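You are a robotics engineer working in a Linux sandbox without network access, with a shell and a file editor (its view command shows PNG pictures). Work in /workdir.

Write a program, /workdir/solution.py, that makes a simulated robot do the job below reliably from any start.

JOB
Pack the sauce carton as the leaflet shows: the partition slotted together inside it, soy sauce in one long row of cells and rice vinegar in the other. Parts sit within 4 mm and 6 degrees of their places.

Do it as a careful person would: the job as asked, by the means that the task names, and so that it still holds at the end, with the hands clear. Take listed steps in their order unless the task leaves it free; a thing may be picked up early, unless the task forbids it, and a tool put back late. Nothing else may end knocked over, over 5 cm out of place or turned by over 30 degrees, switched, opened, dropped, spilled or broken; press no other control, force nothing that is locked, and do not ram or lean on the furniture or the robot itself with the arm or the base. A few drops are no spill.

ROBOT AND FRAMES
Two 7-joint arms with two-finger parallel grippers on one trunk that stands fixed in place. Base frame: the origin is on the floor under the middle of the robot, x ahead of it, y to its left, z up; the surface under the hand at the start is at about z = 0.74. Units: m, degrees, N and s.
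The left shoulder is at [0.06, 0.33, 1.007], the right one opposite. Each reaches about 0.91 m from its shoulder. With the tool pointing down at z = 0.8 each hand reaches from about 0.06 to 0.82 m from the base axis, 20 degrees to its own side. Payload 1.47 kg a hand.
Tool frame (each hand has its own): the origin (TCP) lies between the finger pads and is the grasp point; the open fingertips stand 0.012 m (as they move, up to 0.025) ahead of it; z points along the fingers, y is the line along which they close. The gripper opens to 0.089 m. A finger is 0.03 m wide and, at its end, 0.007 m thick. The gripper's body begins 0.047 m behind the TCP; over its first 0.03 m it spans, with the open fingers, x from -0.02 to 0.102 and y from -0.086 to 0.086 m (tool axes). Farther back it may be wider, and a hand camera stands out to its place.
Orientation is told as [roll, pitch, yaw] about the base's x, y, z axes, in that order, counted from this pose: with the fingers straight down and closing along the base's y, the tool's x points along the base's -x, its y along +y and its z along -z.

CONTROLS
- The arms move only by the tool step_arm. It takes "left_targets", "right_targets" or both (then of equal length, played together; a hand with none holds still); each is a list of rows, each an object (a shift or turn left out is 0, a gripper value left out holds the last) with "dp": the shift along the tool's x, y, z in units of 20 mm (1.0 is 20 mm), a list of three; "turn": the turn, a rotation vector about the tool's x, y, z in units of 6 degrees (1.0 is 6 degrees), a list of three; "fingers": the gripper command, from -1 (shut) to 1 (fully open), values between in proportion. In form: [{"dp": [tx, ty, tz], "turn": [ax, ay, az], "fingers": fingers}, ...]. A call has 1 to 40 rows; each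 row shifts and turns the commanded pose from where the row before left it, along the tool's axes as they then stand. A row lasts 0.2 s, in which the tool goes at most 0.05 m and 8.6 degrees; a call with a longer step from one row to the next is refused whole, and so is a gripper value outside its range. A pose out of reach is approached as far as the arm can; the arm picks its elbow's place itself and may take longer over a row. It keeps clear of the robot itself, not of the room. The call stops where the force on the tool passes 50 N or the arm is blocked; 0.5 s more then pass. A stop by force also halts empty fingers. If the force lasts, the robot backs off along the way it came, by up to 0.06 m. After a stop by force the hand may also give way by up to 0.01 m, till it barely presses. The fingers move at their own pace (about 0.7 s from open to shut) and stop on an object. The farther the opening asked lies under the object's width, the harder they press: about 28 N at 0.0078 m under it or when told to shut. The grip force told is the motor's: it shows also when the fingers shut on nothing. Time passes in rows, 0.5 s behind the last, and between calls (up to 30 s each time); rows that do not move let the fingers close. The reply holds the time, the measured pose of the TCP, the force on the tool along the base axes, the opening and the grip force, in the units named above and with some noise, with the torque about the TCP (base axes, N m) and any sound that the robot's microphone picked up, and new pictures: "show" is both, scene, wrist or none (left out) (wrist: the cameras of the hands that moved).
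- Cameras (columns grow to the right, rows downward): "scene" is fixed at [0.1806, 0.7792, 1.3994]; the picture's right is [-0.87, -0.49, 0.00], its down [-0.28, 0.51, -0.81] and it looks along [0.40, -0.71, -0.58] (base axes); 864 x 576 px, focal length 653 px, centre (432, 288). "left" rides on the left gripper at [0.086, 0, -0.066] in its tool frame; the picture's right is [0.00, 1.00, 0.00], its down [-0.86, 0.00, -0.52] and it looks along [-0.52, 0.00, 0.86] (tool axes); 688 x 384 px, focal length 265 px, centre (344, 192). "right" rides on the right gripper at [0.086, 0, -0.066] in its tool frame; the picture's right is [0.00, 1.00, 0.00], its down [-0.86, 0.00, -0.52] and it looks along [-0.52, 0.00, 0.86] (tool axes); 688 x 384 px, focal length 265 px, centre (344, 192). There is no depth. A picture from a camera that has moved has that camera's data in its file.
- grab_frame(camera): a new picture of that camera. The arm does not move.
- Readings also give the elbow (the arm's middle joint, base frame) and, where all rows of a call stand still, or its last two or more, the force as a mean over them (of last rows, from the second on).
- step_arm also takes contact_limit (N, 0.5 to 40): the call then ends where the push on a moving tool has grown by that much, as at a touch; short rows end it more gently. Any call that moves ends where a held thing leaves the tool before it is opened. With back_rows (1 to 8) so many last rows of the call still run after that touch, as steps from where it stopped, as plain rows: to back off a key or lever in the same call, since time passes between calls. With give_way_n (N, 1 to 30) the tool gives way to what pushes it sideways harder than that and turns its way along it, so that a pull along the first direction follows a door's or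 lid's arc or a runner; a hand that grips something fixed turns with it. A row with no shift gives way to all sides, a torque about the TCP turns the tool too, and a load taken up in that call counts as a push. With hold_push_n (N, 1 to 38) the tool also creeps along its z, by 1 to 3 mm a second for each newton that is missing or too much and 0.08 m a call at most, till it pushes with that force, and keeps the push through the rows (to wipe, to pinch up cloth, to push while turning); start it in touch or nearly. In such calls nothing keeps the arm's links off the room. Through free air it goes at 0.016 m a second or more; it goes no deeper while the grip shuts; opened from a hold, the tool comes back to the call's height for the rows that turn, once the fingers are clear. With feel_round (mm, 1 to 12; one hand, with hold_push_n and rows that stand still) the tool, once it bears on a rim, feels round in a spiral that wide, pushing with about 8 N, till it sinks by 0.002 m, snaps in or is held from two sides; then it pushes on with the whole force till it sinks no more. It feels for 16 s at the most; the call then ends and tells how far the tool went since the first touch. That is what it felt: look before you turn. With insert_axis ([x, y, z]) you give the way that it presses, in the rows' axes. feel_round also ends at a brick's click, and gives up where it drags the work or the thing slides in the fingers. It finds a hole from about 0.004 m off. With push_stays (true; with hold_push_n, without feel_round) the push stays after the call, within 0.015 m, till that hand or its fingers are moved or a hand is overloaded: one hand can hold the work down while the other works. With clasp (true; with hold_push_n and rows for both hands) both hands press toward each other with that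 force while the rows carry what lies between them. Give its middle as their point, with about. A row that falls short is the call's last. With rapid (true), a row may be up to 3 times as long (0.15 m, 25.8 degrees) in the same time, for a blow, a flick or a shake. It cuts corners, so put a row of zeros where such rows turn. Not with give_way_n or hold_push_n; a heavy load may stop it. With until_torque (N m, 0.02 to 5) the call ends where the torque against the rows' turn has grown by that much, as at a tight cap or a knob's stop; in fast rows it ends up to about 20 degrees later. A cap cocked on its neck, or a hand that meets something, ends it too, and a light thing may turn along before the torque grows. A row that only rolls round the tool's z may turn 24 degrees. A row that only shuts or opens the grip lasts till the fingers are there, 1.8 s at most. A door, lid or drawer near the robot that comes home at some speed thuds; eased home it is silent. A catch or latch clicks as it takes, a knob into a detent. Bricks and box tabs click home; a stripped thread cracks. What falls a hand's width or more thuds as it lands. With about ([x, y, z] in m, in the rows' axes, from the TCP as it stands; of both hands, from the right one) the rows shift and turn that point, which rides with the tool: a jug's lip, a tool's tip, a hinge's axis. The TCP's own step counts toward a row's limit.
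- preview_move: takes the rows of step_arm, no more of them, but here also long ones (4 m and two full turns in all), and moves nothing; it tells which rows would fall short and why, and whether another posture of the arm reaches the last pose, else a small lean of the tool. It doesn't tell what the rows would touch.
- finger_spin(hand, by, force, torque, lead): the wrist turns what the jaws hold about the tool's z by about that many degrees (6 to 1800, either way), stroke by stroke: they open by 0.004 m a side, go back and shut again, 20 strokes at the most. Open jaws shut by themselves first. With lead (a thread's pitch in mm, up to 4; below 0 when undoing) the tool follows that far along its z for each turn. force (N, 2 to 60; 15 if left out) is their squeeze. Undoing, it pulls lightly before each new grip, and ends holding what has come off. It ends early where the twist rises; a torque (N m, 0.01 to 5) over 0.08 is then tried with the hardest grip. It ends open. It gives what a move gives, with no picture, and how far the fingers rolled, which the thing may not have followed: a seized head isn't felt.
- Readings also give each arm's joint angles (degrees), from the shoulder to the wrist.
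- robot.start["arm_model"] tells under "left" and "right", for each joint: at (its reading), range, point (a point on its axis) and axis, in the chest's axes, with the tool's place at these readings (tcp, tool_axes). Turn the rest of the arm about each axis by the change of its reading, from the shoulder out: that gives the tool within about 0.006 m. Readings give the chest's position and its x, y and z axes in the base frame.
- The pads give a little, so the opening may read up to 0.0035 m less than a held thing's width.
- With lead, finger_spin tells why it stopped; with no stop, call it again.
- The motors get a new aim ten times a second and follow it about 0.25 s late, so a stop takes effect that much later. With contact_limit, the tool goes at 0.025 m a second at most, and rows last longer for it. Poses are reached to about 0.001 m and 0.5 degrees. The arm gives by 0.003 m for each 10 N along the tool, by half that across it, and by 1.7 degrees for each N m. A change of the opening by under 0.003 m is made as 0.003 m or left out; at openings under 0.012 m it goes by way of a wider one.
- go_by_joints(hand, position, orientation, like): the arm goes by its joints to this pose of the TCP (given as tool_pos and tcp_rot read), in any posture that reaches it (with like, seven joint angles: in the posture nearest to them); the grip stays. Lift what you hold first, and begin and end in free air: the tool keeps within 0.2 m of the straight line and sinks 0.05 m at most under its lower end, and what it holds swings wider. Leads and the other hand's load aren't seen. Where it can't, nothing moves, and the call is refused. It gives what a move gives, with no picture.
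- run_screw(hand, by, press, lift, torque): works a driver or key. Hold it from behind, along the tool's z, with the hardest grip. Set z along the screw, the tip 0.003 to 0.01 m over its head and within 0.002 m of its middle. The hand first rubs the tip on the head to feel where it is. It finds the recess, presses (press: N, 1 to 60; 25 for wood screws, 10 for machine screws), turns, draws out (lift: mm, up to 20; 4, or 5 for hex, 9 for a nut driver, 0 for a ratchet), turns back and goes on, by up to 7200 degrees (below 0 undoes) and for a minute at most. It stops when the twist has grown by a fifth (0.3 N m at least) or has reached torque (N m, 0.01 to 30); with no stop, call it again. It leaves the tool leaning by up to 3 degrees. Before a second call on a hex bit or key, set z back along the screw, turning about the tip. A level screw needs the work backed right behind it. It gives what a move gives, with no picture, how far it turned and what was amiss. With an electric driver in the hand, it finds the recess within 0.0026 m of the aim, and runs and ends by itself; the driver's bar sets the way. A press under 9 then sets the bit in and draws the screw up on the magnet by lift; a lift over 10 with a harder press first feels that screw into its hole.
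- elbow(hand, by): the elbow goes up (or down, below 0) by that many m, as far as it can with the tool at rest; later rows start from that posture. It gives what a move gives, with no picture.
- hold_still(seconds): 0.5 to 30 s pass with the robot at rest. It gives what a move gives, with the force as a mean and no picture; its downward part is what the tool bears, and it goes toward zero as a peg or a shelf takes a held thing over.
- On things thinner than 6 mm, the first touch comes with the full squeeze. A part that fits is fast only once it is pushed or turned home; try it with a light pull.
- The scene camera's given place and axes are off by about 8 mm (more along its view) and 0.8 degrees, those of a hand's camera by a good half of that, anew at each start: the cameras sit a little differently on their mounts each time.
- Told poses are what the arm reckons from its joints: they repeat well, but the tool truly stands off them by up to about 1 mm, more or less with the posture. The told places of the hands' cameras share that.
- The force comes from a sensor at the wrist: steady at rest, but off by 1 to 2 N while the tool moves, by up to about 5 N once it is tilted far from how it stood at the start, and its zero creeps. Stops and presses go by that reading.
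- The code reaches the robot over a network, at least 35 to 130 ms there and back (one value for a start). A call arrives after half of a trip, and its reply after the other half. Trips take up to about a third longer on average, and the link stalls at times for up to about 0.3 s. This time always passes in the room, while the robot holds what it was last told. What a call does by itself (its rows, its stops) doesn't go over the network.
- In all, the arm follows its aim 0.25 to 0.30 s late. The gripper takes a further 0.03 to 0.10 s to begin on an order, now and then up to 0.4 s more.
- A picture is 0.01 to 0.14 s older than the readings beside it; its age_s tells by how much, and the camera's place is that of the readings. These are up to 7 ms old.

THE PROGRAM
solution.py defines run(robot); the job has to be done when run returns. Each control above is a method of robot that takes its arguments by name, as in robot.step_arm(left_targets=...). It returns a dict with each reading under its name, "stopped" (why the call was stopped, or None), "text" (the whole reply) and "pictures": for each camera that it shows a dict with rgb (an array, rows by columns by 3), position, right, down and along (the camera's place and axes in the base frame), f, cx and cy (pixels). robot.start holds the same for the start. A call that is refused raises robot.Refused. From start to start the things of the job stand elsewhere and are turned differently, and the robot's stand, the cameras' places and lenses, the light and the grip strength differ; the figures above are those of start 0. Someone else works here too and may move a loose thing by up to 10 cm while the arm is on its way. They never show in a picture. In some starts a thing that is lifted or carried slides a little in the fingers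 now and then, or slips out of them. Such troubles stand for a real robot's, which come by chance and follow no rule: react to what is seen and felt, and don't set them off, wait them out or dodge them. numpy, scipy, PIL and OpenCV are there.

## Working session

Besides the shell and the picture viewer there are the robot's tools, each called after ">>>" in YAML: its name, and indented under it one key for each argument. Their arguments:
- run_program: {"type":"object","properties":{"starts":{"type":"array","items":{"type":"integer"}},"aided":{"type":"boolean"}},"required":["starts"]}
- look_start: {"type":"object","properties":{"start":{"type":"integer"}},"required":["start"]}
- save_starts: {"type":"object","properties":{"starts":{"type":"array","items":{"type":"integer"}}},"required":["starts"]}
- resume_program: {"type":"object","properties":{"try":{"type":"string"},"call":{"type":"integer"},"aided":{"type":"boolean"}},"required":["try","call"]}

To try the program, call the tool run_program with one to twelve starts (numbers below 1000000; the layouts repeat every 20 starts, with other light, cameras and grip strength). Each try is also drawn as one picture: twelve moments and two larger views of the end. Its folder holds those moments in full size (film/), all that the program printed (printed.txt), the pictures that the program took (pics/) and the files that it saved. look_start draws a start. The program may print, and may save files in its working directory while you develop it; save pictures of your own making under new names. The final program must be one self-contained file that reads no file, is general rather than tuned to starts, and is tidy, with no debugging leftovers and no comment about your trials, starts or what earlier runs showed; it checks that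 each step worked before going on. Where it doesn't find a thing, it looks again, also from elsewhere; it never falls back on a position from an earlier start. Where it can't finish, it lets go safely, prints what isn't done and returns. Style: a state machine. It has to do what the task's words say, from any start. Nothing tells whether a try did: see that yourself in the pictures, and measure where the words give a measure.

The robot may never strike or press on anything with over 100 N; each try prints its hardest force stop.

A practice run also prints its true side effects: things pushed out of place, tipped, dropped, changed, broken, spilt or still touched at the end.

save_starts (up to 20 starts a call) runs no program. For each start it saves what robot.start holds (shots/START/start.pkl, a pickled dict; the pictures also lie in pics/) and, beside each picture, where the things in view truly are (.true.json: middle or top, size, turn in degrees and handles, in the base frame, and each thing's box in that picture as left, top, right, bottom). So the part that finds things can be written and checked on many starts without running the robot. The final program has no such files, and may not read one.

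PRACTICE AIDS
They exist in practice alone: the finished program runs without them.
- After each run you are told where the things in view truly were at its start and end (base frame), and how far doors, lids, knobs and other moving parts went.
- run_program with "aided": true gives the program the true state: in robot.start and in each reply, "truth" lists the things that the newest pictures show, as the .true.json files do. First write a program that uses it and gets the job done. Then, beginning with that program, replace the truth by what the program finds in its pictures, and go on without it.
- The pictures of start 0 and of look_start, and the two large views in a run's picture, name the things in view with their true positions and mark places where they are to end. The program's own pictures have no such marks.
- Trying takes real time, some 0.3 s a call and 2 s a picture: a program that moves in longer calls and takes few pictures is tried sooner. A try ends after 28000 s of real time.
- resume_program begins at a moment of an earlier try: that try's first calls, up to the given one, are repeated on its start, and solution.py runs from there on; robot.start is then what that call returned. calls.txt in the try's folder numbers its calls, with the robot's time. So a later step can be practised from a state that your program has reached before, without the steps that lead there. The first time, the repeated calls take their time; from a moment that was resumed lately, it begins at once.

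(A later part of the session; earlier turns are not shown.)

```bash
cd /workdir && cat dev/build.sh && wc -l src/*.py dev/src/*.py 2>/dev/null; ls dev runs | head -100
```

```text
#!/bin/bash
cd /workdir; cat dev/src/*.py > /tmp/final.py
if [ "$1" == final ]; then cp /tmp/final.py solution.py; else cat /tmp/final.py dev/wrap.py $2 > solution.py; fi
python3 -m pyflakes /tmp/final.py 2>/dev/null; python3 -c "import ast;ast.parse(open('solution.py').read())"; wc -l solution.py
  156 dev/src/a_head.py
  159 dev/src/b_arm.py
  165 dev/src/c_world.py
  260 dev/src/d_view.py
  149 dev/src/d_vsearch.py
   63 dev/src/e_grip.py
  200 dev/src/e_plan.py
  481 dev/src/f_packer.py
 1633 total
dev:
aided1.py
aided2.py
build.sh
cond.py
env.py
exp_posture.py
exp_release.py
layouts.py
lib0.py
lib1.py
m0.jpg
m12.jpg
m16.jpg
m4.jpg
m8.jpg
mont.py
shots.py
src
src_old
v.jpg
view.py
wrap.py

runs:
002_start0
003_start0
004_start0
004_start20
004_start40
006_start20
007_start1
007_start2
008_start1
009_start1
010_start1
011_start1
011_start2
012_start2
013_start1
013_start2
014_start103
014_start104
014_start105
014_start106
014_start107
014_start108
014_start109
014_start110
015_start110
016_start110
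017_start41
017_start42
```

```bash
cd /workdir/dev && cat src/a_head.py src/b_arm.py src/c_world.py
```

```text
"""Pack the sauce carton: slot the partition together inside it, then fill one long
row of cells with soy sauce and the other with rice vinegar.

Lengths are in metres and angles in degrees, in the robot's base frame unless a name
says otherwise.
"""
import itertools
from dataclasses import dataclass, field, replace
from enum import Enum, auto
from functools import cached_property

import cv2
import numpy as np
from scipy import ndimage
from scipy.optimize import least_squares
from scipy.spatial.transform import Rotation

# ----------------------------------------------------------------------------------
# The things and the gripper
# ----------------------------------------------------------------------------------
TABLE = 0.74                       # height of the table top
CARD = 0.004                       # thickness of the carton's and the strips' card
CARTON = np.array([0.229, 0.117, 0.066])
STRIP_LENGTH = {"long": 0.219, "short": 0.107}
STRIP_HEIGHT = 0.090
CELL = np.array([0.05625, 0.0565])  # distance between cells, along and across the carton
HOLDER = np.array([0.250, 0.215, 0.026])
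HOLDER_SLOTS = [("long", [0.0, 0.025, 0.010]), ("short", [0.058, -0.035, 0.010]),
                ("short", [-0.058, -0.090, 0.010]), ("short", [-0.058, 0.090, 0.010])]
BOTTLE_HEIGHT = 0.150
BOTTLE_RADIUS = 0.024
CAP_RADIUS = 0.0133
BOTTLE_PROFILE = np.array([[0.000, BOTTLE_RADIUS], [0.072, BOTTLE_RADIUS], [0.090, 0.0210], [0.108, 0.0150],
                           [0.120, 0.0115], [0.128, CAP_RADIUS], [BOTTLE_HEIGHT, CAP_RADIUS]])
LEAFLET = np.array([0.420, 0.152, 0.265])   # width, and the depth and height of its slope
LEAFLET_BASE = np.array([0.420, 0.193, 0.004])
FULL_OPENING = 0.0888

SAUCES = ("soy", "vinegar")
NAMES = {"long": "long strip", "short": "short strip", "soy": "soy sauce bottle", "vinegar": "rice vinegar bottle"}

ORIGIN = np.zeros(3)
UP = np.array([0.0, 0.0, 1.0])
POINTING_DOWN = np.diag([-1.0, 1.0, -1.0])


class Setback(Exception):
    """A step did not work; the state machine looks again and retries."""


# ----------------------------------------------------------------------------------
# Geometry
# ----------------------------------------------------------------------------------
def heading(angle):
    """The level unit vector at this angle from the x axis."""
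    return np.array([np.cos(np.radians(angle)), np.sin(np.radians(angle)), 0.0])


def bearing(vector):
    return float(np.degrees(np.arctan2(vector[1], vector[0])))


def wrap(angle, period=360.0):
    return (angle + period / 2) % period - period / 2


def unit(vectors):
    return vectors / np.maximum(np.linalg.norm(vectors, axis=-1, keepdims=True), 1e-12)


def at_height(point, z):
    return np.array([point[0], point[1], z])


def gap(a, b):
    """The level distance between two points."""
    return float(np.hypot(a[0] - b[0], a[1] - b[1]))


def turned(yaw=0.0, pitch=0.0, roll=0.0):
    cy, cp, cr = np.cos(np.radians([yaw, pitch, roll]))
    sy, sp, sr = np.sin(np.radians([yaw, pitch, roll]))
    return np.array([[cy * cp, cy * sp * sr - sy * cr, cy * sp * cr + sy * sr],
                     [sy * cp, sy * sp * sr + cy * cr, sy * sp * cr - cy * sr],
                     [-sp, cp * sr, cp * cr]])


@dataclass(frozen=True, eq=False)
class Frame:
    """A rigid placement: origin p, and axes in the columns of R."""
    p: np.ndarray
    R: np.ndarray

    def __matmul__(self, other):
        return Frame(self.p + self.R @ other.p, self.R @ other.R)

    def inverse(self):
        return Frame(-self.R.T @ self.p, self.R.T)

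    def to_world(self, points):
        return np.asarray(points) @ self.R.T + self.p

    def to_local(self, points):
        return (np.asarray(points) - self.p) @ self.R

    @property
    def yaw(self):
        return bearing(self.R[:, 0])

    @property
    def lean(self):
        return float(np.degrees(np.arccos(np.clip(self.R[2, 2], -1, 1))))


def upright(point, yaw=0.0):
    return Frame(np.asarray(point, float), turned(yaw))


@dataclass(frozen=True, eq=False)
class Pose:
    """A pose of a hand. The yaw is not wrapped, so it also tells how the wrist is
    wound; the pitch tips the fingers toward the side that the camera is on."""
    p: np.ndarray
    yaw: float
    pitch: float = 0.0
    roll: float = 0.0

    @property
    def frame(self):
        return Frame(self.p, turned(self.yaw, self.pitch, self.roll) @ POINTING_DOWN)

    def shifted(self, shift):
        return replace(self, p=self.p + shift)

    def at_height(self, z):
        return replace(self, p=at_height(self.p, z))

    def toward(self, other, share):
        return Pose(*(a + share * (b - a) for a, b in zip(vars(self).values(), vars(other).values())))


def pose_of(frame, near_yaw):
    roll, pitch, yaw = Rotation.from_matrix(frame.R @ POINTING_DOWN).as_euler("xyz", degrees=True)
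    return Pose(frame.p, near_yaw + wrap(yaw - near_yaw), pitch, roll)


def waypoints(poses, step, turn):
    """The poses along a path, at most `step` and `turn` apart, without the first."""
    out = []
    for a, b in zip(poses, poses[1:]):
        angle = np.linalg.norm([b.yaw - a.yaw, b.pitch - a.pitch, b.roll - a.roll])
        count = max(1, int(np.ceil(max(np.linalg.norm(b.p - a.p) / step, angle / turn))))
        out += [a.toward(b, (k + 1) / count) for k in range(count)]
    return out


# ----------------------------------------------------------------------------------
# Arms
# ----------------------------------------------------------------------------------
class Arm:
    """One arm: what it can reach, and moves that check where they ended."""

    MAX_ROWS = 40
    WIND_MARGIN = 20.0

    def __init__(self, robot, side):
        self.robot, self.side = robot, side
        self.sign = 1.0 if side == "left" else -1.0
        model = robot.start["arm_model"][side]
        joints = np.array(model["point"])
        axis = np.array(model["axis"][6])
        lever = np.array(model["tcp"]) - joints[5]
        self.shoulder = joints[0] + robot.start["chest position"]
        self.span = np.linalg.norm(joints[3] - joints[1]) + np.linalg.norm(joints[4] - joints[3])
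        self.tool_length = abs(lever @ axis)
        self.wrist_offset = np.linalg.norm(np.cross(lever, axis))
        self.reading = robot.start
        start = self.tool
        self.aim = pose_of(start, self.yaw_for(start.p, self.read("joint angles")[6] + 180.0))
        self.mount = start.inverse() @ told_camera(robot.start["pictures"][side])
        self.calibrated = False

    def read(self, name):
        return self.reading[f"{self.side}_{name}"]

    @property
    def tool(self):
        roll, pitch, yaw = self.read("tcp_rot")
        return Frame(np.array(self.read("tool_pos")), turned(yaw, pitch, roll) @ POINTING_DOWN)

    @property
    def pose(self):
        return pose_of(self.tool, self.aim.yaw)

    @property
    def opening(self):
        return self.read("width")

    # The wind is the hand's yaw counted from the wrist's end stop, where the camera
    # faces the shoulder; at 180 the camera is on the far side.
    def yaw_for(self, point, wind):
        return bearing(point - self.shoulder) + self.sign * wind

    def wind(self, pose):
        return self.sign * (pose.yaw - bearing(pose.p - self.shoulder))

    def unwound(self, pose):
        """The same pose with the yaw at which the wrist can take it."""
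        return replace(pose, yaw=self.yaw_for(pose.p, self.wind(pose) % 360.0))

    def slack(self, pose):
        """How much farther the arm could stretch in this pose; below 0 it can't take it."""
        if not self.WIND_MARGIN <= self.wind(pose) <= 360.0 - self.WIND_MARGIN:
            return -1.0
        axis = pose.frame.R[:, 2]
        root = pose.p - self.tool_length * axis - self.shoulder
        along = root @ axis
        wrist = np.hypot(along, np.linalg.norm(root - along * axis) - self.wrist_offset)
        if wrist < 0.17 or gap(root, (0, 0)) < 0.16:
            return -1.0
        return self.span - 0.008 - wrist

    def rows(self, poses, step, turn):
        rows, last = [], self.aim.frame
        for pose in waypoints([self.aim, *poses], step, turn):
            change = last.inverse() @ pose.frame
            spin = Rotation.from_matrix(change.R).as_rotvec(degrees=True)
            rows.append(({"dp": list(change.p / 0.02), "turn": list(spin / 6.0)}, pose))
            last = pose.frame
        return rows

    def send(self, rows, **options):
        self.reading = self.robot.step_arm(**{f"{self.side}_targets": rows}, **options)
        return self.reading["stopped"]

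    def go(self, *poses, speed=0.2, opening=None, touch=None):
        """Move through the poses. With `touch` (N), stop at a push that strong and
        return True. Any other stop, or a miss of the last pose, is a setback."""
        rows = self.rows(poses, speed * 0.2, 8.0)
        if opening is not None:
            rows[0][0]["fingers"] = 2 * opening / FULL_OPENING - 1
        options = {"contact_limit": touch} if touch else {}
        for first in range(0, len(rows), self.MAX_ROWS):
            batch = rows[first:first + self.MAX_ROWS]
            stopped = self.send([row for row, _ in batch], **options)
            path = [self.aim] + [pose for _, pose in batch]
            nearest = min(path, key=self.miss)
            if touch and stopped and "as much as was asked" in stopped:
                self.aim = replace(nearest, p=self.tool.p)
                return True
            if not stopped and self.miss(path[-1]) > 0.004:
                stopped = self.send([{}, {}])
            if stopped or self.miss(path[-1]) > 0.006:
                self.aim = pose_of(self.tool, nearest.yaw)
                raise Setback(f"the {self.side} arm did not get to its pose: {stopped or 'out of reach'}")
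            if "approached as far" in self.reading["text"]:
                path[-1] = pose_of(self.tool, path[-1].yaw)
            self.aim = path[-1]
        return False

    def miss(self, pose):
        """How far the hand is from a pose, with a turn counted at 0.1 m from the tool."""
        tool, wanted = self.tool, pose.frame
        return np.linalg.norm(tool.p - wanted.p) + 0.07 * np.linalg.norm(tool.R - wanted.R)

    def corrected(self, pose):
        """The aim that makes up for the arm's present sag on the way to a near pose."""
        now, aim = self.pose, self.aim
        return Pose(pose.p + aim.p - now.p, pose.yaw + aim.yaw - now.yaw,
                    pose.pitch + aim.pitch - now.pitch, pose.roll + aim.roll - now.roll)

    def settle(self, pose):
        """Go to a near pose, and once more by what the readings say is still missing."""
        self.go(self.corrected(pose), speed=0.1)
        if self.miss(pose) > 0.0004:
            self.go(self.corrected(pose), speed=0.1)

    def set_fingers(self, opening):
        """Open or shut the fingers, and wait until they are at rest."""
        self.send([{"fingers": 2 * opening / FULL_OPENING - 1}])
        for _ in range(3):
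            before = self.opening
            if abs(before - opening) < 0.002 or self.read("grasp_force") > 10:
                break
            self.send([{}])
        if self.reading["stopped"]:
            self.aim = self.pose

    def wait(self, seconds):
        self.reading = self.robot.hold_still(seconds=seconds)

    def look(self):
        self.send([{}], show="wrist")
        return View(self.reading["pictures"][self.side], self.tool, self.opening, self.mount, self.side)

    def rest_pose(self, pitch=0.0):
        """Out of the other arm's way and high over everything."""
        point = np.array([0.30, 0.50 * self.sign, 1.10])
        return Pose(point, self.yaw_for(point, 180), pitch)

    def straighten(self):
        """Go to the rest pose by the joints, into the posture with the elbow on top."""
        pose, joints = self.rest_pose(), self.read("joint angles")
        like = [-self.sign * bearing(pose.p - self.shoulder), joints[1], 0, joints[3], 0, joints[5], 0]
        self.reading = self.robot.go_by_joints(hand=self.side, position=list(pose.p),
                                               orientation=[0, 0, wrap(pose.yaw)], like=like)
        self.aim = pose if self.miss(pose) < 0.005 else pose_of(self.tool, pose.yaw)

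    def raise_elbow(self):
        """Keep the elbow on top: when it swings out, the shoulder joint runs to its stop."""
        wrist = self.tool.to_world(-self.tool_length * UP) - self.shoulder
        if abs((self.read("elbow") - self.shoulder) @ np.cross(UP, unit(at_height(wrist, 0)))) > 0.05:
            self.reading = self.robot.elbow(hand=self.side, by=0.2)


# ----------------------------------------------------------------------------------
# What is on the table, and what a hand may run into
# ----------------------------------------------------------------------------------
@dataclass(frozen=True)
class Seat:
    """The place of a part in the carton, counted in cells from the carton's middle."""
    kind: str
    along: float = 0.0
    across: float = 0.0

    def frame(self, carton):
        return carton @ upright([*(CELL * (self.along, self.across)), CARD], 90 if self.kind == "short" else 0)


SEATS = ([Seat("long")] + [Seat("short", along) for along in (0, 1, -1)]
         + [Seat(kind, along, across) for kind, across in zip(SAUCES, (0.5, -0.5)) for along in (1.5, 0.5, -0.5, -1.5)])


@dataclass(eq=False)
class Part:
    """A strip or a bottle. Its frame stands in the middle of its foot, z up, and for a
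    strip x along its length. It has a seat once it is packed."""
    kind: str
    frame: Frame
    seat: Seat = None

    @property
    def is_strip(self):
        return self.kind in STRIP_LENGTH

    @property
    def is_lying(self):
        return self.frame.lean > 20

    @property
    def size(self):
        return np.array([STRIP_LENGTH[self.kind], CARD, STRIP_HEIGHT])

    def balls(self):
        """Balls (x, y, z, radius) in its own frame that together stand for its shape."""
        if self.is_strip:
            half = STRIP_LENGTH[self.kind] / 2 - CARD
            return np.array([[x, 0, z, CARD] for x in np.linspace(-half, half, 9)
                             for z in np.linspace(CARD, STRIP_HEIGHT - CARD, 4)])
        foot = [[*(0.018 * heading(a))[:2], 0.006, 0.006] for a in range(0, 360, 45)]
        body = [[0, 0, z, BOTTLE_RADIUS] for z in (0.024, 0.05, 0.075)]
        return np.array(foot + body + [[0, 0, z, 0.016] for z in (0.110, 0.138)])

    def hulls(self):
        """The corners of convex bodies that together stand for its shape."""
        if self.is_strip:
            return [box_corners(self.frame, self.size)]
        rings = [[r * heading(a) + z * UP for a in range(0, 360, 30)] for z, r in BOTTLE_PROFILE]
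        return [self.frame.to_world(np.vstack(piece)) for piece in (rings[:4], rings[3:])]

    def distance(self, points):
        if self.is_strip:
            return box_distance(points, self.frame, self.size)
        local = self.frame.to_local(points)
        side = np.hypot(local[:, 0], local[:, 1]) - np.interp(local[:, 2], *BOTTLE_PROFILE.T)
        end = np.abs(local[:, 2] - BOTTLE_HEIGHT / 2) - BOTTLE_HEIGHT / 2
        return np.hypot(np.maximum(side, 0), np.maximum(end, 0)) + np.minimum(np.maximum(side, end), 0)


def box_distance(points, foot, size):
    """The signed distance from a box whose bottom face is centred on the frame `foot`."""
    over = np.abs(foot.to_local(points) - size[2] / 2 * UP) - size / 2
    return np.linalg.norm(np.maximum(over, 0), axis=1) + np.minimum(over.max(axis=1), 0)


def box_corners(foot, size):
    return foot.to_world(size * np.array(list(itertools.product((-0.5, 0.5), (-0.5, 0.5), (0, 1)))))


def carton_walls(carton):
    length, width, height = CARTON
    return ([(carton @ upright([0, side * (width - CARD) / 2, 0]), np.array([length, CARD, height]))
             for side in (1, -1)]
            + [(carton @ upright([side * (length - CARD) / 2, 0, 0]), np.array([CARD, width, height]))
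               for side in (1, -1)])


def leaflet_boxes(leaflet):
    """The slanted board and its base; the leaflet's frame is on its front foot, y to its back."""
    slope = np.degrees(np.arctan2(LEAFLET[1], LEAFLET[2]))
    return [(leaflet @ Frame(ORIGIN, turned(roll=-slope)), np.array([LEAFLET[0], 0.008, np.hypot(*LEAFLET[1:])])),
            (leaflet @ upright([0, LEAFLET_BASE[1] / 2, 0]), LEAFLET_BASE)]


def fingertip(opening):
    """How far the fingertips stand ahead of the tool point."""
    return 0.025 - 0.013 * (opening / FULL_OPENING) ** 2


def gripper_balls(opening):
    """Balls (x, y, z, radius) in the tool frame that stand for the gripper and its camera."""
    half, tip = opening / 2, fingertip(opening)
    finger = [[x, half + r, tip - back, r] for x in (-0.011, 0, 0.011)
              for back, r in ((0.004, 0.004), (0.014, 0.005), (0.026, 0.006), (0.038, 0.007))]
    links = [[x, half + 0.014, tip - 0.052, 0.011] for x in (-0.008, 0.008)]
    links += [[0, 0.028 + 0.7 * half, tip - 0.076, 0.021], [0, 0.038 + 0.5 * half, -0.075, 0.026],
              [0, 0.018, -0.105, 0.040], [0, 0.018, -0.140, 0.040]]
    side = np.array(finger + links)
    rest = [[0.094, 0, -0.079, 0.028], [0.065, 0, -0.110, 0.020], [-0.060, 0, -0.135, 0.030],
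            [0, 0, -0.190, 0.050], [0, 0, -0.250, 0.065]]
    return np.vstack([side, side * [1, -1, 1, 1], rest])


def moved_balls(frame, balls):
    return np.column_stack([frame.to_world(balls[:, :3]), balls[:, 3]])


@dataclass
class World:
    """Where the things were last seen. `bare` lists points with bare table around them."""
    carton: Frame = None
    holder: Frame = None
    leaflet: Frame = None
    parts: list = field(default_factory=list)
    bare: list = field(default_factory=list)

    def loose(self, *kinds):
        return [part for part in self.parts if part.kind in kinds and not part.seat]

    def packed(self):
        return [part for part in self.parts if part.seat]

    def open_seats(self):
        return [seat for seat in SEATS if all(part.seat != seat for part in self.parts)]

    def move_carton(self, carton):
        """Take in a new place of the carton; what is packed goes with it. While it is
        empty, its y axis (the side of the soy sauce) points away from the robot."""
        if self.packed():
            carton = upright(carton.p, self.carton.yaw + wrap(carton.yaw - self.carton.yaw, 180))
            for part in self.packed():
                part.frame = carton @ self.carton.inverse() @ part.frame
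        elif carton.R[:, 1] @ heading(20) < 0:
            carton = carton @ upright(ORIGIN, 180)
        self.carton = carton

    def boxes(self):
        return ((carton_walls(self.carton) if self.carton else [])
                + ([(self.holder, HOLDER)] if self.holder else [])
                + (leaflet_boxes(self.leaflet) if self.leaflet else []))

    def without(self, *parts):
        return replace(self, parts=[part for part in self.parts if part not in parts])

    def hulls(self):
        return [box_corners(*box) for box in self.boxes()] + [hull for part in self.parts for hull in part.hulls()]

    def clearance(self, balls):
        """The smallest gap between these balls and anything on the table."""
        points = balls[:, :3]
        distances = [points[:, 2] - TABLE]
        distances += [box_distance(points, *box) for box in self.boxes()]
        distances += [part.distance(points) for part in self.parts]
        return float((np.min(distances, axis=0) - balls[:, 3]).min())

    def clearance_along(self, poses, balls):
        steps = [poses[0]] + waypoints(poses, 0.012, 6.0)
        return self.clearance(np.vstack([moved_balls(pose.frame, balls) for pose in steps]))
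```

```bash
cd /workdir/dev && cat src/d_view.py src/d_vsearch.py src/e_grip.py
```

```text
# ----------------------------------------------------------------------------------
# Pictures
# ----------------------------------------------------------------------------------
def ramp(values, zero, one):
    return np.clip((values - zero) / (one - zero), 0, 1)


def pick_pixels(image, pixels, outside=0.0):
    """The image's values at these (column, row) places, of any array shape."""
    flat = pixels.reshape(-1, 2)
    values = ndimage.map_coordinates(image, flat[:, ::-1].T, order=1, cval=outside)
    return values.reshape(pixels.shape[:-1])


def told_camera(picture):
    axes = np.column_stack([picture["right"], picture["down"], picture["along"]])
    return Frame(np.array(picture["position"], float), Rotation.from_matrix(axes).as_matrix())


class View:
    """A picture of a hand's camera; `mount` is the camera's frame in the tool frame."""

    def __init__(self, picture, tool, opening, mount, side):
        self.rgb, self.tool, self.opening, self.mount, self.side = picture["rgb"], tool, opening, mount, side
        self.focal, self.centre = picture["f"], np.array([picture["cx"], picture["cy"]]) - 0.5

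    @property
    def camera(self):
        return self.tool @ self.mount

    def project(self, points):
        local = self.camera.to_local(points)
        return self.centre + self.focal * local[..., :2] / np.maximum(local[..., 2:], 0.01)

    @cached_property
    def cues(self):
        """Per pixel: brightness in three senses, and how well it fits each known colour."""
        rgb = self.rgb.astype(np.float32) / 255
        hue, saturation, value = cv2.split(cv2.cvtColor(cv2.GaussianBlur(rgb, (0, 0), 0.8), cv2.COLOR_RGB2HSV))
        hue = wrap(hue - 90) + 90
        lit = ramp(value, 0.08, 0.14)
        table = ramp(hue, 75, 100) * ramp(hue, 210, 190) * ramp(saturation, 0.08, 0.14) * lit
        return {
            "grey": rgb.mean(axis=2),
            "tan": rgb[..., 0],
            "warm": rgb[..., 0] - 0.8 * rgb[..., 2],
            "table": table,
            "card": ramp(hue, 12, 20) * ramp(hue, 52, 44) * ramp(saturation, 0.15, 0.24)
                    * ramp(saturation, 0.72, 0.60) * lit,
            "soy": ramp(np.abs(hue), 22, 14) * ramp(saturation, 0.30, 0.45) * lit,
            "vinegar": ramp(np.abs(hue - 50), 16, 10) * ramp(saturation, 0.50, 0.62) * lit,
            "paper": ramp(saturation, 0.22, 0.14) * ramp(value, 0.25, 0.35),
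        }

    @cached_property
    def log_colour(self):
        return np.log(cv2.GaussianBlur(self.rgb.astype(np.float32), (0, 0), 1.0) + 12)

    def free_sight(self, hulls=(), height=TABLE):
        """1 where a point at this height is hidden neither by the gripper nor by one of
        the hulls (the corners of convex things), else 0."""
        mask = np.ones(self.rgb.shape[:2], np.float32)
        for *centre, radius in moved_balls(self.tool, gripper_balls(self.opening)):
            depth = self.camera.to_local(centre)[2]
            if depth > 1.5 * radius:
                pixel = self.project(np.array(centre)).astype(int)
                cv2.circle(mask, tuple(pixel), int(1.3 * self.focal * radius / depth), 0, -1)
        for hull in hulls:
            if hull[:, 2].max() > height + 0.003 and self.camera.to_local(hull)[:, 2].max() > 0.02:
                pixels = np.clip(self.project(np.maximum(hull, [-9, -9, height])), -5000, 5000)
                cv2.fillConvexPoly(mask, cv2.convexHull(pixels.astype(np.int32)), 0)
        return cv2.erode(mask, np.ones((7, 7)), borderType=cv2.BORDER_CONSTANT, borderValue=0)


# ----------------------------------------------------------------------------------
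# Fitting the outline of a known shape to pictures
# ----------------------------------------------------------------------------------
@dataclass(frozen=True, eq=False)
class Outline:
    """Short pieces of line on a thing, in its own frame, anticlockwise from above.

    With a width, each is the middle of a band that is brighter in `cue` than what lies
    beside it (or, if `rough`, more patterned); without, an edge that is brighter inside.
    """
    points: np.ndarray
    steps: np.ndarray
    cue: str
    width: float = 0.0
    rough: bool = False


def outline_through(corners, spacing, closed=True, **looks):
    corners = np.array(corners, float)
    points, steps = [], []
    for a, b in list(zip(corners, np.roll(corners, -1, axis=0)))[:None if closed else -1]:
        count = max(1, round(np.linalg.norm(b - a) / spacing))
        points += [a + (k + 0.5) / count * (b - a) for k in range(count)]
        steps += [(b - a) / count] * count
    return Outline(np.array(points), np.array(steps), **looks)


def rectangle(length, width, z):
    return [(x * length / 2, y * width / 2, z) for x, y in ((1, 1), (-1, 1), (-1, -1), (1, -1))]


RIM = outline_through(rectangle(*CARTON[:2] - CARD, CARTON[2]), 0.009, cue="tan", width=CARD)
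HOLDER_TOP = outline_through(rectangle(*HOLDER), 0.012, cue="warm")
CAP_TOP = outline_through([CAP_RADIUS * heading(a) + BOTTLE_HEIGHT * UP for a in range(0, 360, 15)], 1, cue="warm")
LEAFLET_EDGE = outline_through([(x * LEAFLET[0] / 2, up * LEAFLET[1], up * LEAFLET[2])
                                for x, up in ((1, 1), (-1, 1), (-1, 0), (1, 0))], 0.02, cue="grey")
STRIP_TOP = {kind: outline_through([(x * length / 2, 0, STRIP_HEIGHT) for x in (-1, 1)], 0.011, closed=False,
                                   cue="tan", width=0.9 * CARD, rough=True)
             for kind, length in STRIP_LENGTH.items()}


class Scan:
    """How well one picture shows the outline at each sideways offset from where a
    frame puts it: one row of `response` for each visible piece."""

    STEP = 0.5

    def __init__(self, view, outline, frame, sight, reach):
        points, steps = frame.to_world(outline.points), outline.steps @ frame.R.T
        pixels = view.project(points)
        along = view.project(points + steps / 2) - view.project(points - steps / 2)
        seen = (pick_pixels(sight, pixels) > 0.5) & (view.camera.to_local(points)[:, 2] > 0.03)
        self.view, self.points, self.pixels = view, outline.points[seen], pixels[seen]
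        self.normals = unit(along[seen]) @ np.array([[0.0, 1.0], [-1.0, 0.0]])
        outer = points[seen] + outline.width / 2 * unit(np.cross(steps[seen], UP))
        half = np.abs(self.across(view.project(outer) - self.pixels))[:, None]
        self.offsets = np.arange(-reach, reach + 0.1, self.STEP)
        spread = np.linspace(-0.45, 0.45, 13 if outline.rough else 5)[:, None] * along[seen, None]

        def profile(offsets):
            places = self.pixels[:, None, None] + spread[:, None] + offsets[..., None, None] * self.normals[:, None, None]
            values = pick_pixels(view.cues[outline.cue], places)
            return np.abs(np.diff(values, axis=2)).mean(axis=2) if outline.rough else values.mean(axis=2)

        def fall(offsets):
            return np.maximum(profile(offsets - 0.8) - profile(offsets + 0.8), 0)

        def rise(offsets):
            return np.maximum(profile(offsets + 0.8) - profile(offsets - 0.8), 0)

        if outline.rough:
            inside = sum(profile(self.offsets + k * half) for k in (-0.6, 0, 0.6)) / 3
            beside = np.maximum(*(profile(self.offsets + k * (1.5 * half + 1)) for k in (-1, 1)))
            strength = np.maximum(inside - beside, 0)
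        elif outline.width:
            strength = np.sqrt(rise(self.offsets - half) * fall(self.offsets + half))
        else:
            strength = fall(self.offsets + half)
        self.response = strength / (0.06 * np.median(view.cues["grey"][::8, ::8]))

    def across(self, shifts):
        return (shifts * self.normals).sum(axis=-1)

    def offsets_at(self, frame):
        return self.across(self.view.project(frame.to_world(self.points)) - self.pixels)

    def peaks(self):
        """The best offset of each piece, and a weight that is 0 where nothing shows."""
        rows = np.arange(len(self.response))
        best = np.clip(self.response.argmax(axis=1), 1, len(self.offsets) - 2)
        left, top, right = (self.response[rows, best + k] for k in (-1, 0, 1))
        shift = (right - left) / np.maximum(2 * (2 * top - left - right), 1e-9)
        weights = ramp(top, 0.4, 1.2) * (top >= np.maximum(left, right))
        return self.offsets[best] + self.STEP * np.clip(shift, -1, 1), weights


def nudged(frame, change):
    """An upright frame moved by (x, y) in mm along its own axes, and turned by degrees."""
    return frame @ upright([change[0] / 1000, change[1] / 1000, 0], change[2])


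@dataclass
class Fit:
    frame: Frame
    seen: int           # pieces of the outline in sight
    support: float      # the share of them that the pictures bear out
    doubt: np.ndarray   # how loosely that fixes x, y (mm) and yaw (degrees)


def fit_outline(views, outline, frame, hulls=(), window=(6, 6, 3)):
    """Place an upright thing near `frame`, within the window (mm, mm, degrees)."""
    height = frame.to_world(outline.points)[:, 2].min()
    sights = [view.free_sight(hulls, height) for view in views]
    window = np.array(window, float)

    def scans(reach):
        found = [Scan(view, outline, frame, sight, reach) for view, sight in zip(views, sights)]
        return [scan for scan in found if len(scan.points)]

    def slopes(scan):
        return np.column_stack([scan.offsets_at(nudged(frame, step)) for step in np.eye(3)])

    near = scans(0.0)
    if not near:
        return Fit(frame, 0, 0.0, np.full(3, np.inf))
    gains = np.vstack([slopes(scan) for scan in near])
    counts = np.clip(np.ceil(window * np.abs(gains).max(axis=0) / 1.5), 0, 9).astype(int)
    tried = np.array(list(itertools.product(*(np.arange(-n, n + 1) * w / max(n, 1) for n, w in zip(counts, window)))))
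    reach = min(np.ceil(np.abs(gains @ tried.T).max()) + 1, 45)
    response = np.tanh(np.vstack([scan.response for scan in scans(reach)]) / 1.5)
    response = ndimage.maximum_filter1d(response, 3, axis=1)
    columns = np.clip(np.rint((gains @ tried.T + reach) / Scan.STEP), 0, response.shape[1] - 1).astype(int)
    scores = np.take_along_axis(response, columns, axis=1).mean(axis=0)
    frame = nudged(frame, tried[np.argmax(scores - 0.02 * np.linalg.norm(tried / np.maximum(window, 1e-3), axis=1))])

    for reach in (3.5, 2.0):
        near = scans(reach)
        if not near:
            return Fit(frame, 0, 0.0, np.full(3, np.inf))
        gains = np.vstack([slopes(scan) for scan in near])
        offsets, weights = np.hstack([scan.peaks() for scan in near])
        change, trust = np.zeros(3), weights
        for scale in (2.0, 1.0, 0.6, 0.4):
            trust = weights / (1 + ((offsets - gains @ change) / scale) ** 2)
            information = gains.T @ (trust[:, None] * gains) + np.diag(1 / np.maximum(window, 1e-3) ** 2)
            change = np.linalg.solve(information, gains.T @ (trust * offsets))
        frame = nudged(frame, change)
    support = np.mean(weights * (np.abs(offsets - gains @ change) < 1.0))
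    return Fit(frame, len(offsets), support, np.sqrt(np.diag(np.linalg.inv(information))))


def calibrate(views, things, hulls):
    """The true mount of a camera, from its views of things (pairs of an outline and a
    rough frame) in several poses; None if these don't show enough."""
    told = views[0].mount

    def unpack(values):
        mount = told @ Frame(values[:3] / 1000, Rotation.from_rotvec(values[3:6], degrees=True).as_matrix())
        for view in views:
            view.mount = mount
        return [nudged(frame, change) for (_, frame), change in zip(things, values[6:].reshape(-1, 3))]

    def mark(index, view, frame, reach):
        outline = things[index][0]
        scan = Scan(view, outline, frame, view.free_sight(hulls, TABLE + outline.points[0, 2]), reach)
        return index, scan, *scan.peaks()

    def misfit(values):
        frames = unpack(values)
        rows = [weights * (scan.offsets_at(frames[index]) - offsets) for index, scan, offsets, weights in marks]
        return np.concatenate(rows + [0.3 * values[:6] / [5, 5, 5, 0.5, 0.5, 0.5]])

    fits = [(index, view, fit_outline([view], outline, frame, hulls, (16, 16, 3)))
            for (index, (outline, frame)), view in itertools.product(enumerate(things), views)]
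    marks = [mark(index, view, fit.frame, 4) for index, view, fit in fits if fit.seen >= 25 and fit.support > 0.4]
    if sum(index == 0 for index, *_ in marks) < 3:
        return None
    values = np.zeros(6 + 3 * len(things))
    for reach in (3, 2):
        values = least_squares(misfit, values, loss="soft_l1", f_scale=0.3).x
        frames = unpack(values)
        marks = [mark(index, scan.view, frames[index], reach) for index, scan, *_ in marks]
    unpack(least_squares(misfit, values, loss="cauchy", f_scale=0.3).x)
    return views[0].mount


# ----------------------------------------------------------------------------------
# Searching the table
# ----------------------------------------------------------------------------------
MAP_STEP = 0.004
MAP = np.stack(np.meshgrid(np.arange(0.1, 1.12, MAP_STEP), np.arange(-0.84, 0.76, MAP_STEP), indexing="ij"), axis=-1)


def patch(x0, x1, y0, y1):
    """Points that fill a rectangle."""
    return np.array(list(itertools.product(*(np.linspace(a, b, int((b - a) / 0.004) + 1) for a, b in ((x0, x1), (y0, y1))))))


def border(length, width, out):
    return outline_through(rectangle(length + 2 * out, width + 2 * out, 0), 0.004, cue="").points[:, :2]


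def ring(radius):
    return np.array([radius * heading(a)[:2] for a in range(0, 360, 20)])


def box_pattern(size):
    inside = patch(-size[0] / 2 + CARD, size[0] / 2 - CARD, -size[1] / 2 + CARD, size[1] / 2 - CARD)
    return [("card", size[2], 1.0, inside), ("table", size[2], -2.0, inside), ("table", size[2], 1.0, border(*size[:2], 0.008))]


def leaflet_pattern():
    half, layers = LEAFLET[0] / 2, []
    for share in (0.04, 0.3, 0.6):
        y, z = share * LEAFLET[1:]
        beside = np.vstack([patch(side * half + side * 0.02 - 0.01, side * half + side * 0.02 + 0.01, y, y) for side in (1, -1)])
        layers += [("paper", z, 1.0, patch(-half, half, y, y)), ("table", z, -1.0, patch(-half, half, y, y)),
                   ("table", z, 0.5, beside)]
    return layers + [("table", 0.0, 1.0, patch(-half, half, -0.02, -0.01))]


def bottle_pattern(kind):
    return [(kind, BOTTLE_HEIGHT, 1.0, np.vstack([ring(0.004), ring(0.009)])), (kind, BOTTLE_HEIGHT, -1.0, ring(0.022)),
            (kind, 0.132, 0.3, ring(0.005)), (kind, 0.114, 0.3, ring(0.005)),
            ("table", 0.0, 0.5, ring(0.040)), ("table", 0.03, -0.7, ring(0.012))]


def lying_pattern(kind):
    cap, body = patch(0.112, 0.148, -0.007, 0.007), patch(0.006, 0.095, -0.016, 0.016)
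    around = np.vstack([border(0.150, 2 * BOTTLE_RADIUS, 0.012) + [0.075, 0], patch(0.120, 0.148, 0.022, 0.022),
                        patch(0.120, 0.148, -0.022, -0.022)])
    return [(kind, 0.030, 1.0, cap), (kind, 0.030, -1.5, around), (kind, 0.040, 0.4, patch(0.012, 0.060, -0.012, 0.012)),
            ("table", BOTTLE_RADIUS, -1.5, body), ("table", BOTTLE_RADIUS, 1.0, around)]


def plan_view(views, cue, height, hulls):
    """A map of the cue at this height over the table. The table counts as seen through
    a place if any picture sees it there; other cues are averaged."""
    points = np.dstack([MAP, np.full(MAP.shape[:2], TABLE + height)])
    values, weights = [], []
    for view in views:
        pixels = view.project(points).astype(np.float32)
        steep = unit(view.camera.p - points)[..., 2]
        weights.append(cv2.remap(view.free_sight(hulls, TABLE + height), pixels, None, cv2.INTER_LINEAR) * ramp(steep, 0.3, 0.8))
        values.append(cv2.remap(view.cues[cue], pixels, None, cv2.INTER_LINEAR))
    if cue == "table":
        return np.max(np.multiply(values, np.greater(weights, 0.1)), axis=0).astype(np.float32)
    return (np.multiply(values, weights).sum(axis=0) / (np.sum(weights, axis=0) + 0.15)).astype(np.float32)


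def search(views, pattern, yaws, count, apart, hulls=()):
    """The frames, with their scores and best first, at which a pattern fits the views.
    Each layer of a pattern is a cue, a height, a weight and the points to try it at."""
    maps = {layer[:2]: None for layer in pattern}
    maps = {key: plan_view(views, *key, hulls) for key in maps}
    scores = np.zeros((len(yaws), *MAP.shape[:2]), np.float32)
    for (index, yaw), (cue, height, weight, points) in itertools.product(enumerate(yaws), pattern):
        cells = np.rint(points @ turned(yaw)[:2, :2].T / MAP_STEP).astype(int)
        reach = np.abs(cells).max()
        kernel = np.zeros((2 * reach + 1, 2 * reach + 1), np.float32)
        np.add.at(kernel, tuple((cells + reach).T), weight / len(cells))
        scores[index] += cv2.filter2D(maps[cue, height], -1, kernel, borderType=cv2.BORDER_CONSTANT)
    best, found = scores.max(axis=0), []
    for _ in range(count):
        cell = np.unravel_index(best.argmax(), best.shape)
        found.append((upright(at_height(MAP[cell], TABLE), yaws[scores[:, cell[0], cell[1]].argmax()]), best[cell]))
        best[np.linalg.norm(MAP - MAP[cell], axis=-1) < apart] = -9
    return found


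def clearest_fit(views, outline, frame, hulls, window):
    """The fit to the one picture that bears out the most of the outline."""
    return max((fit_outline([view], outline, frame, hulls, window) for view in views),
               key=lambda fit: fit.seen * fit.support ** 2)


def find_box(views, size, outline, contents=()):
    """The carton or the holder, or None. The hulls of its contents are in its own frame."""
    for frame, _ in search(views, box_pattern(size), range(0, 180, 4), 4, 0.08):
        for flipped in (frame, frame @ upright(ORIGIN, 180)):
            fit = clearest_fit(views, outline, flipped, [flipped.to_world(hull) for hull in contents], (14, 14, 5))
            if fit.support > 0.65 and fit.seen > 0.35 * len(outline.points):
                return fit.frame
    return None


def find_leaflet(views):
    frame, score = search(views, leaflet_pattern(), range(-180, 0, 4), 1, 0.1)[0]
    if score < 2.5:
        return None
    fit = fit_outline(views, LEAFLET_EDGE, frame, window=(12, 12, 4))
    return fit.frame if fit.support > 0.3 else frame


def colour_at(views, cue, points, hulls):
    """How much of this colour the points show, in the pictures that have them in sight."""
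    shares = [pick_pixels(view.cues[cue], view.project(points)).mean() for view in views
              if pick_pixels(view.free_sight(hulls, points[:, 2].min()), view.project(points)).mean() > 0.6]
    return float(np.median(shares)) if shares else None


def sight(views, part, hulls, window):
    """The frame of a standing part, if the pictures show it within `window` mm of where
    it is thought to be; else None. A strip's shift along itself is left as it is."""
    if part.is_strip:
        fit = fit_outline(views, STRIP_TOP[part.kind], part.frame, hulls, (0, window, window))
        return fit.frame if fit.support > 0.6 and fit.seen >= 4 else None
    fit = fit_outline(views, CAP_TOP, part.frame, hulls, (window, window, 0))
    top = fit.frame.to_world([[*point, BOTTLE_HEIGHT] for point in ring(0.006)])
    return fit.frame if fit.support > 0.45 and fit.seen >= 8 and (colour_at(views, part.kind, top, hulls) or 0) > 0.5 else None


def sight_slot(views, holder, kind, slot):
    """The strip in this slot of the holder, or None."""
    part = Part(kind, holder @ upright(slot))
    return part if any(sight([view], part, (), 3) for view in views) else None


def find_standing(views, kind, hulls):
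    found = [Part(kind, frame) for frame, score in search(views, bottle_pattern(kind), [0], 6, 0.04) if score > 1.25]
    frames = [sight(views, part, hulls, 6) for part in found]
    return [Part(kind, frame) for frame in frames if frame]


def find_lying(views, kind, hulls, count):
    return [Part(kind, Frame(frame.p + BOTTLE_RADIUS * UP, turned(frame.yaw, 90)))
            for frame, score in search(views, lying_pattern(kind), range(0, 360, 6), count, 0.05, hulls) if score > 1.6]


def find_bare_table(views):
    """Points of the table that are bare, and not near its edge."""
    bare = cv2.erode(plan_view(views, "table", 0.0, ()), np.ones((23, 23))) > 0.3
    return [at_height(point, TABLE) for point in MAP[::8, ::8][bare[::8, ::8]]]


# ----------------------------------------------------------------------------------
# Following a part in the hand
# ----------------------------------------------------------------------------------
def surface_lines(part, toward):
    """Lines of points on a part, in its own frame, that a camera on the side `toward`
    sees: along a strip's top edge, or up a bottle and over its cap."""
    if part.is_strip:
        half = STRIP_LENGTH[part.kind] / 2
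        return np.array([[[x, y, STRIP_HEIGHT] for x in np.arange(-half, half, 0.0007)] for y in (-0.001, 0, 0.001)])
    side = [(np.interp(z, *BOTTLE_PROFILE.T), z) for z in np.arange(0.002, BOTTLE_HEIGHT, 0.001)]
    top = [(r, BOTTLE_HEIGHT) for r in np.arange(CAP_RADIUS, -CAP_RADIUS - 0.002, -0.001)]
    return np.array([[r * heading(bearing(toward) + turn * np.sign(r)) + z * UP for r, z in side + top]
                     for turn in (-30, -15, 0, 15, 30)])


class Grip:
    """A part in a hand; `held` is its frame in the tool frame. A slide in the fingers
    shows against the picture that was taken when they shut."""

    def __init__(self, part, held, view):
        self.part, self.held, self.first = part, held, held
        self.slide = self.tilt = 0.0
        self.failures = 0
        lines = surface_lines(part, held.R[0])
        self.lines = held.to_world(lines)
        pixels = view.project(view.tool.to_world(self.lines))
        inside = ((pixels > 4) & (pixels < np.array(view.rgb.shape[1::-1]) - 5)).all(axis=-1)
        way = unit(view.mount.p - self.lines)
        rays = self.lines[..., None, :] + np.arange(0.004, 0.13, 0.006)[:, None] * way[..., None, :]
        hidden = Part(part.kind, held).distance(rays.reshape(-1, 3)).reshape(rays.shape[:-1]).min(axis=-1) < 0.0005
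        self.seen = inside & ~hidden
        self.looks = self.sample(view, self.lines[None])[0]

    def sample(self, view, placed):
        """The changes of colour along the lines, as a unit vector for each placing of them."""
        pixels = view.project(view.tool.to_world(placed)).astype(np.float32)
        values = cv2.remap(view.log_colour, pixels.reshape(len(pixels), -1, 2), None, cv2.INTER_LINEAR)
        values = values.reshape(*pixels.shape[:-1], 3)
        steps = np.tanh((values[:, :, 2:] - values[:, :, :-2]) / 0.3) * (self.seen[:, 2:] & self.seen[:, :-2])[..., None]
        return unit(steps.reshape(len(steps), -1))

    def follow(self, view):
        """Update `held` from a new picture. False if the part can't be made out in it."""
        down = -self.first.R[:, 2]
        sideways = np.cross([0, 1, 0], down)
        if self.part.is_strip:
            ranges = np.arange(-3, 3.1, 0.5), np.arange(-3, 14.1, 0.5), np.arange(-3, 3.1, 0.5)
        else:
            ranges = [0.0], np.arange(-2, 30.1, 1.0), np.arange(-8, 8.1, 0.5)
        tried = np.array(list(itertools.product(*ranges)))
        for _ in range(2):
            moves = [Frame((shift * sideways + drop * down) / 1000, turned(pitch=tilt)) for shift, drop, tilt in tried]
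            scores = self.sample(view, np.array([move.to_world(self.lines) for move in moves])) @ self.looks
            best = np.argmax(scores - np.abs(tried) @ [0.01, 0.002, 0.01])
            found = tried[best]
            tried = found + np.array(list(itertools.product(*(np.linspace(-0.5, 0.5, 7) * (len(r) > 1) for r in ranges))))
        self.score = scores[best]
        if scores[best] < 0.45:
            return False
        self.held, self.slide, self.tilt = moves[best] @ self.first, found[1] / 1000, found[2]
        return True
```

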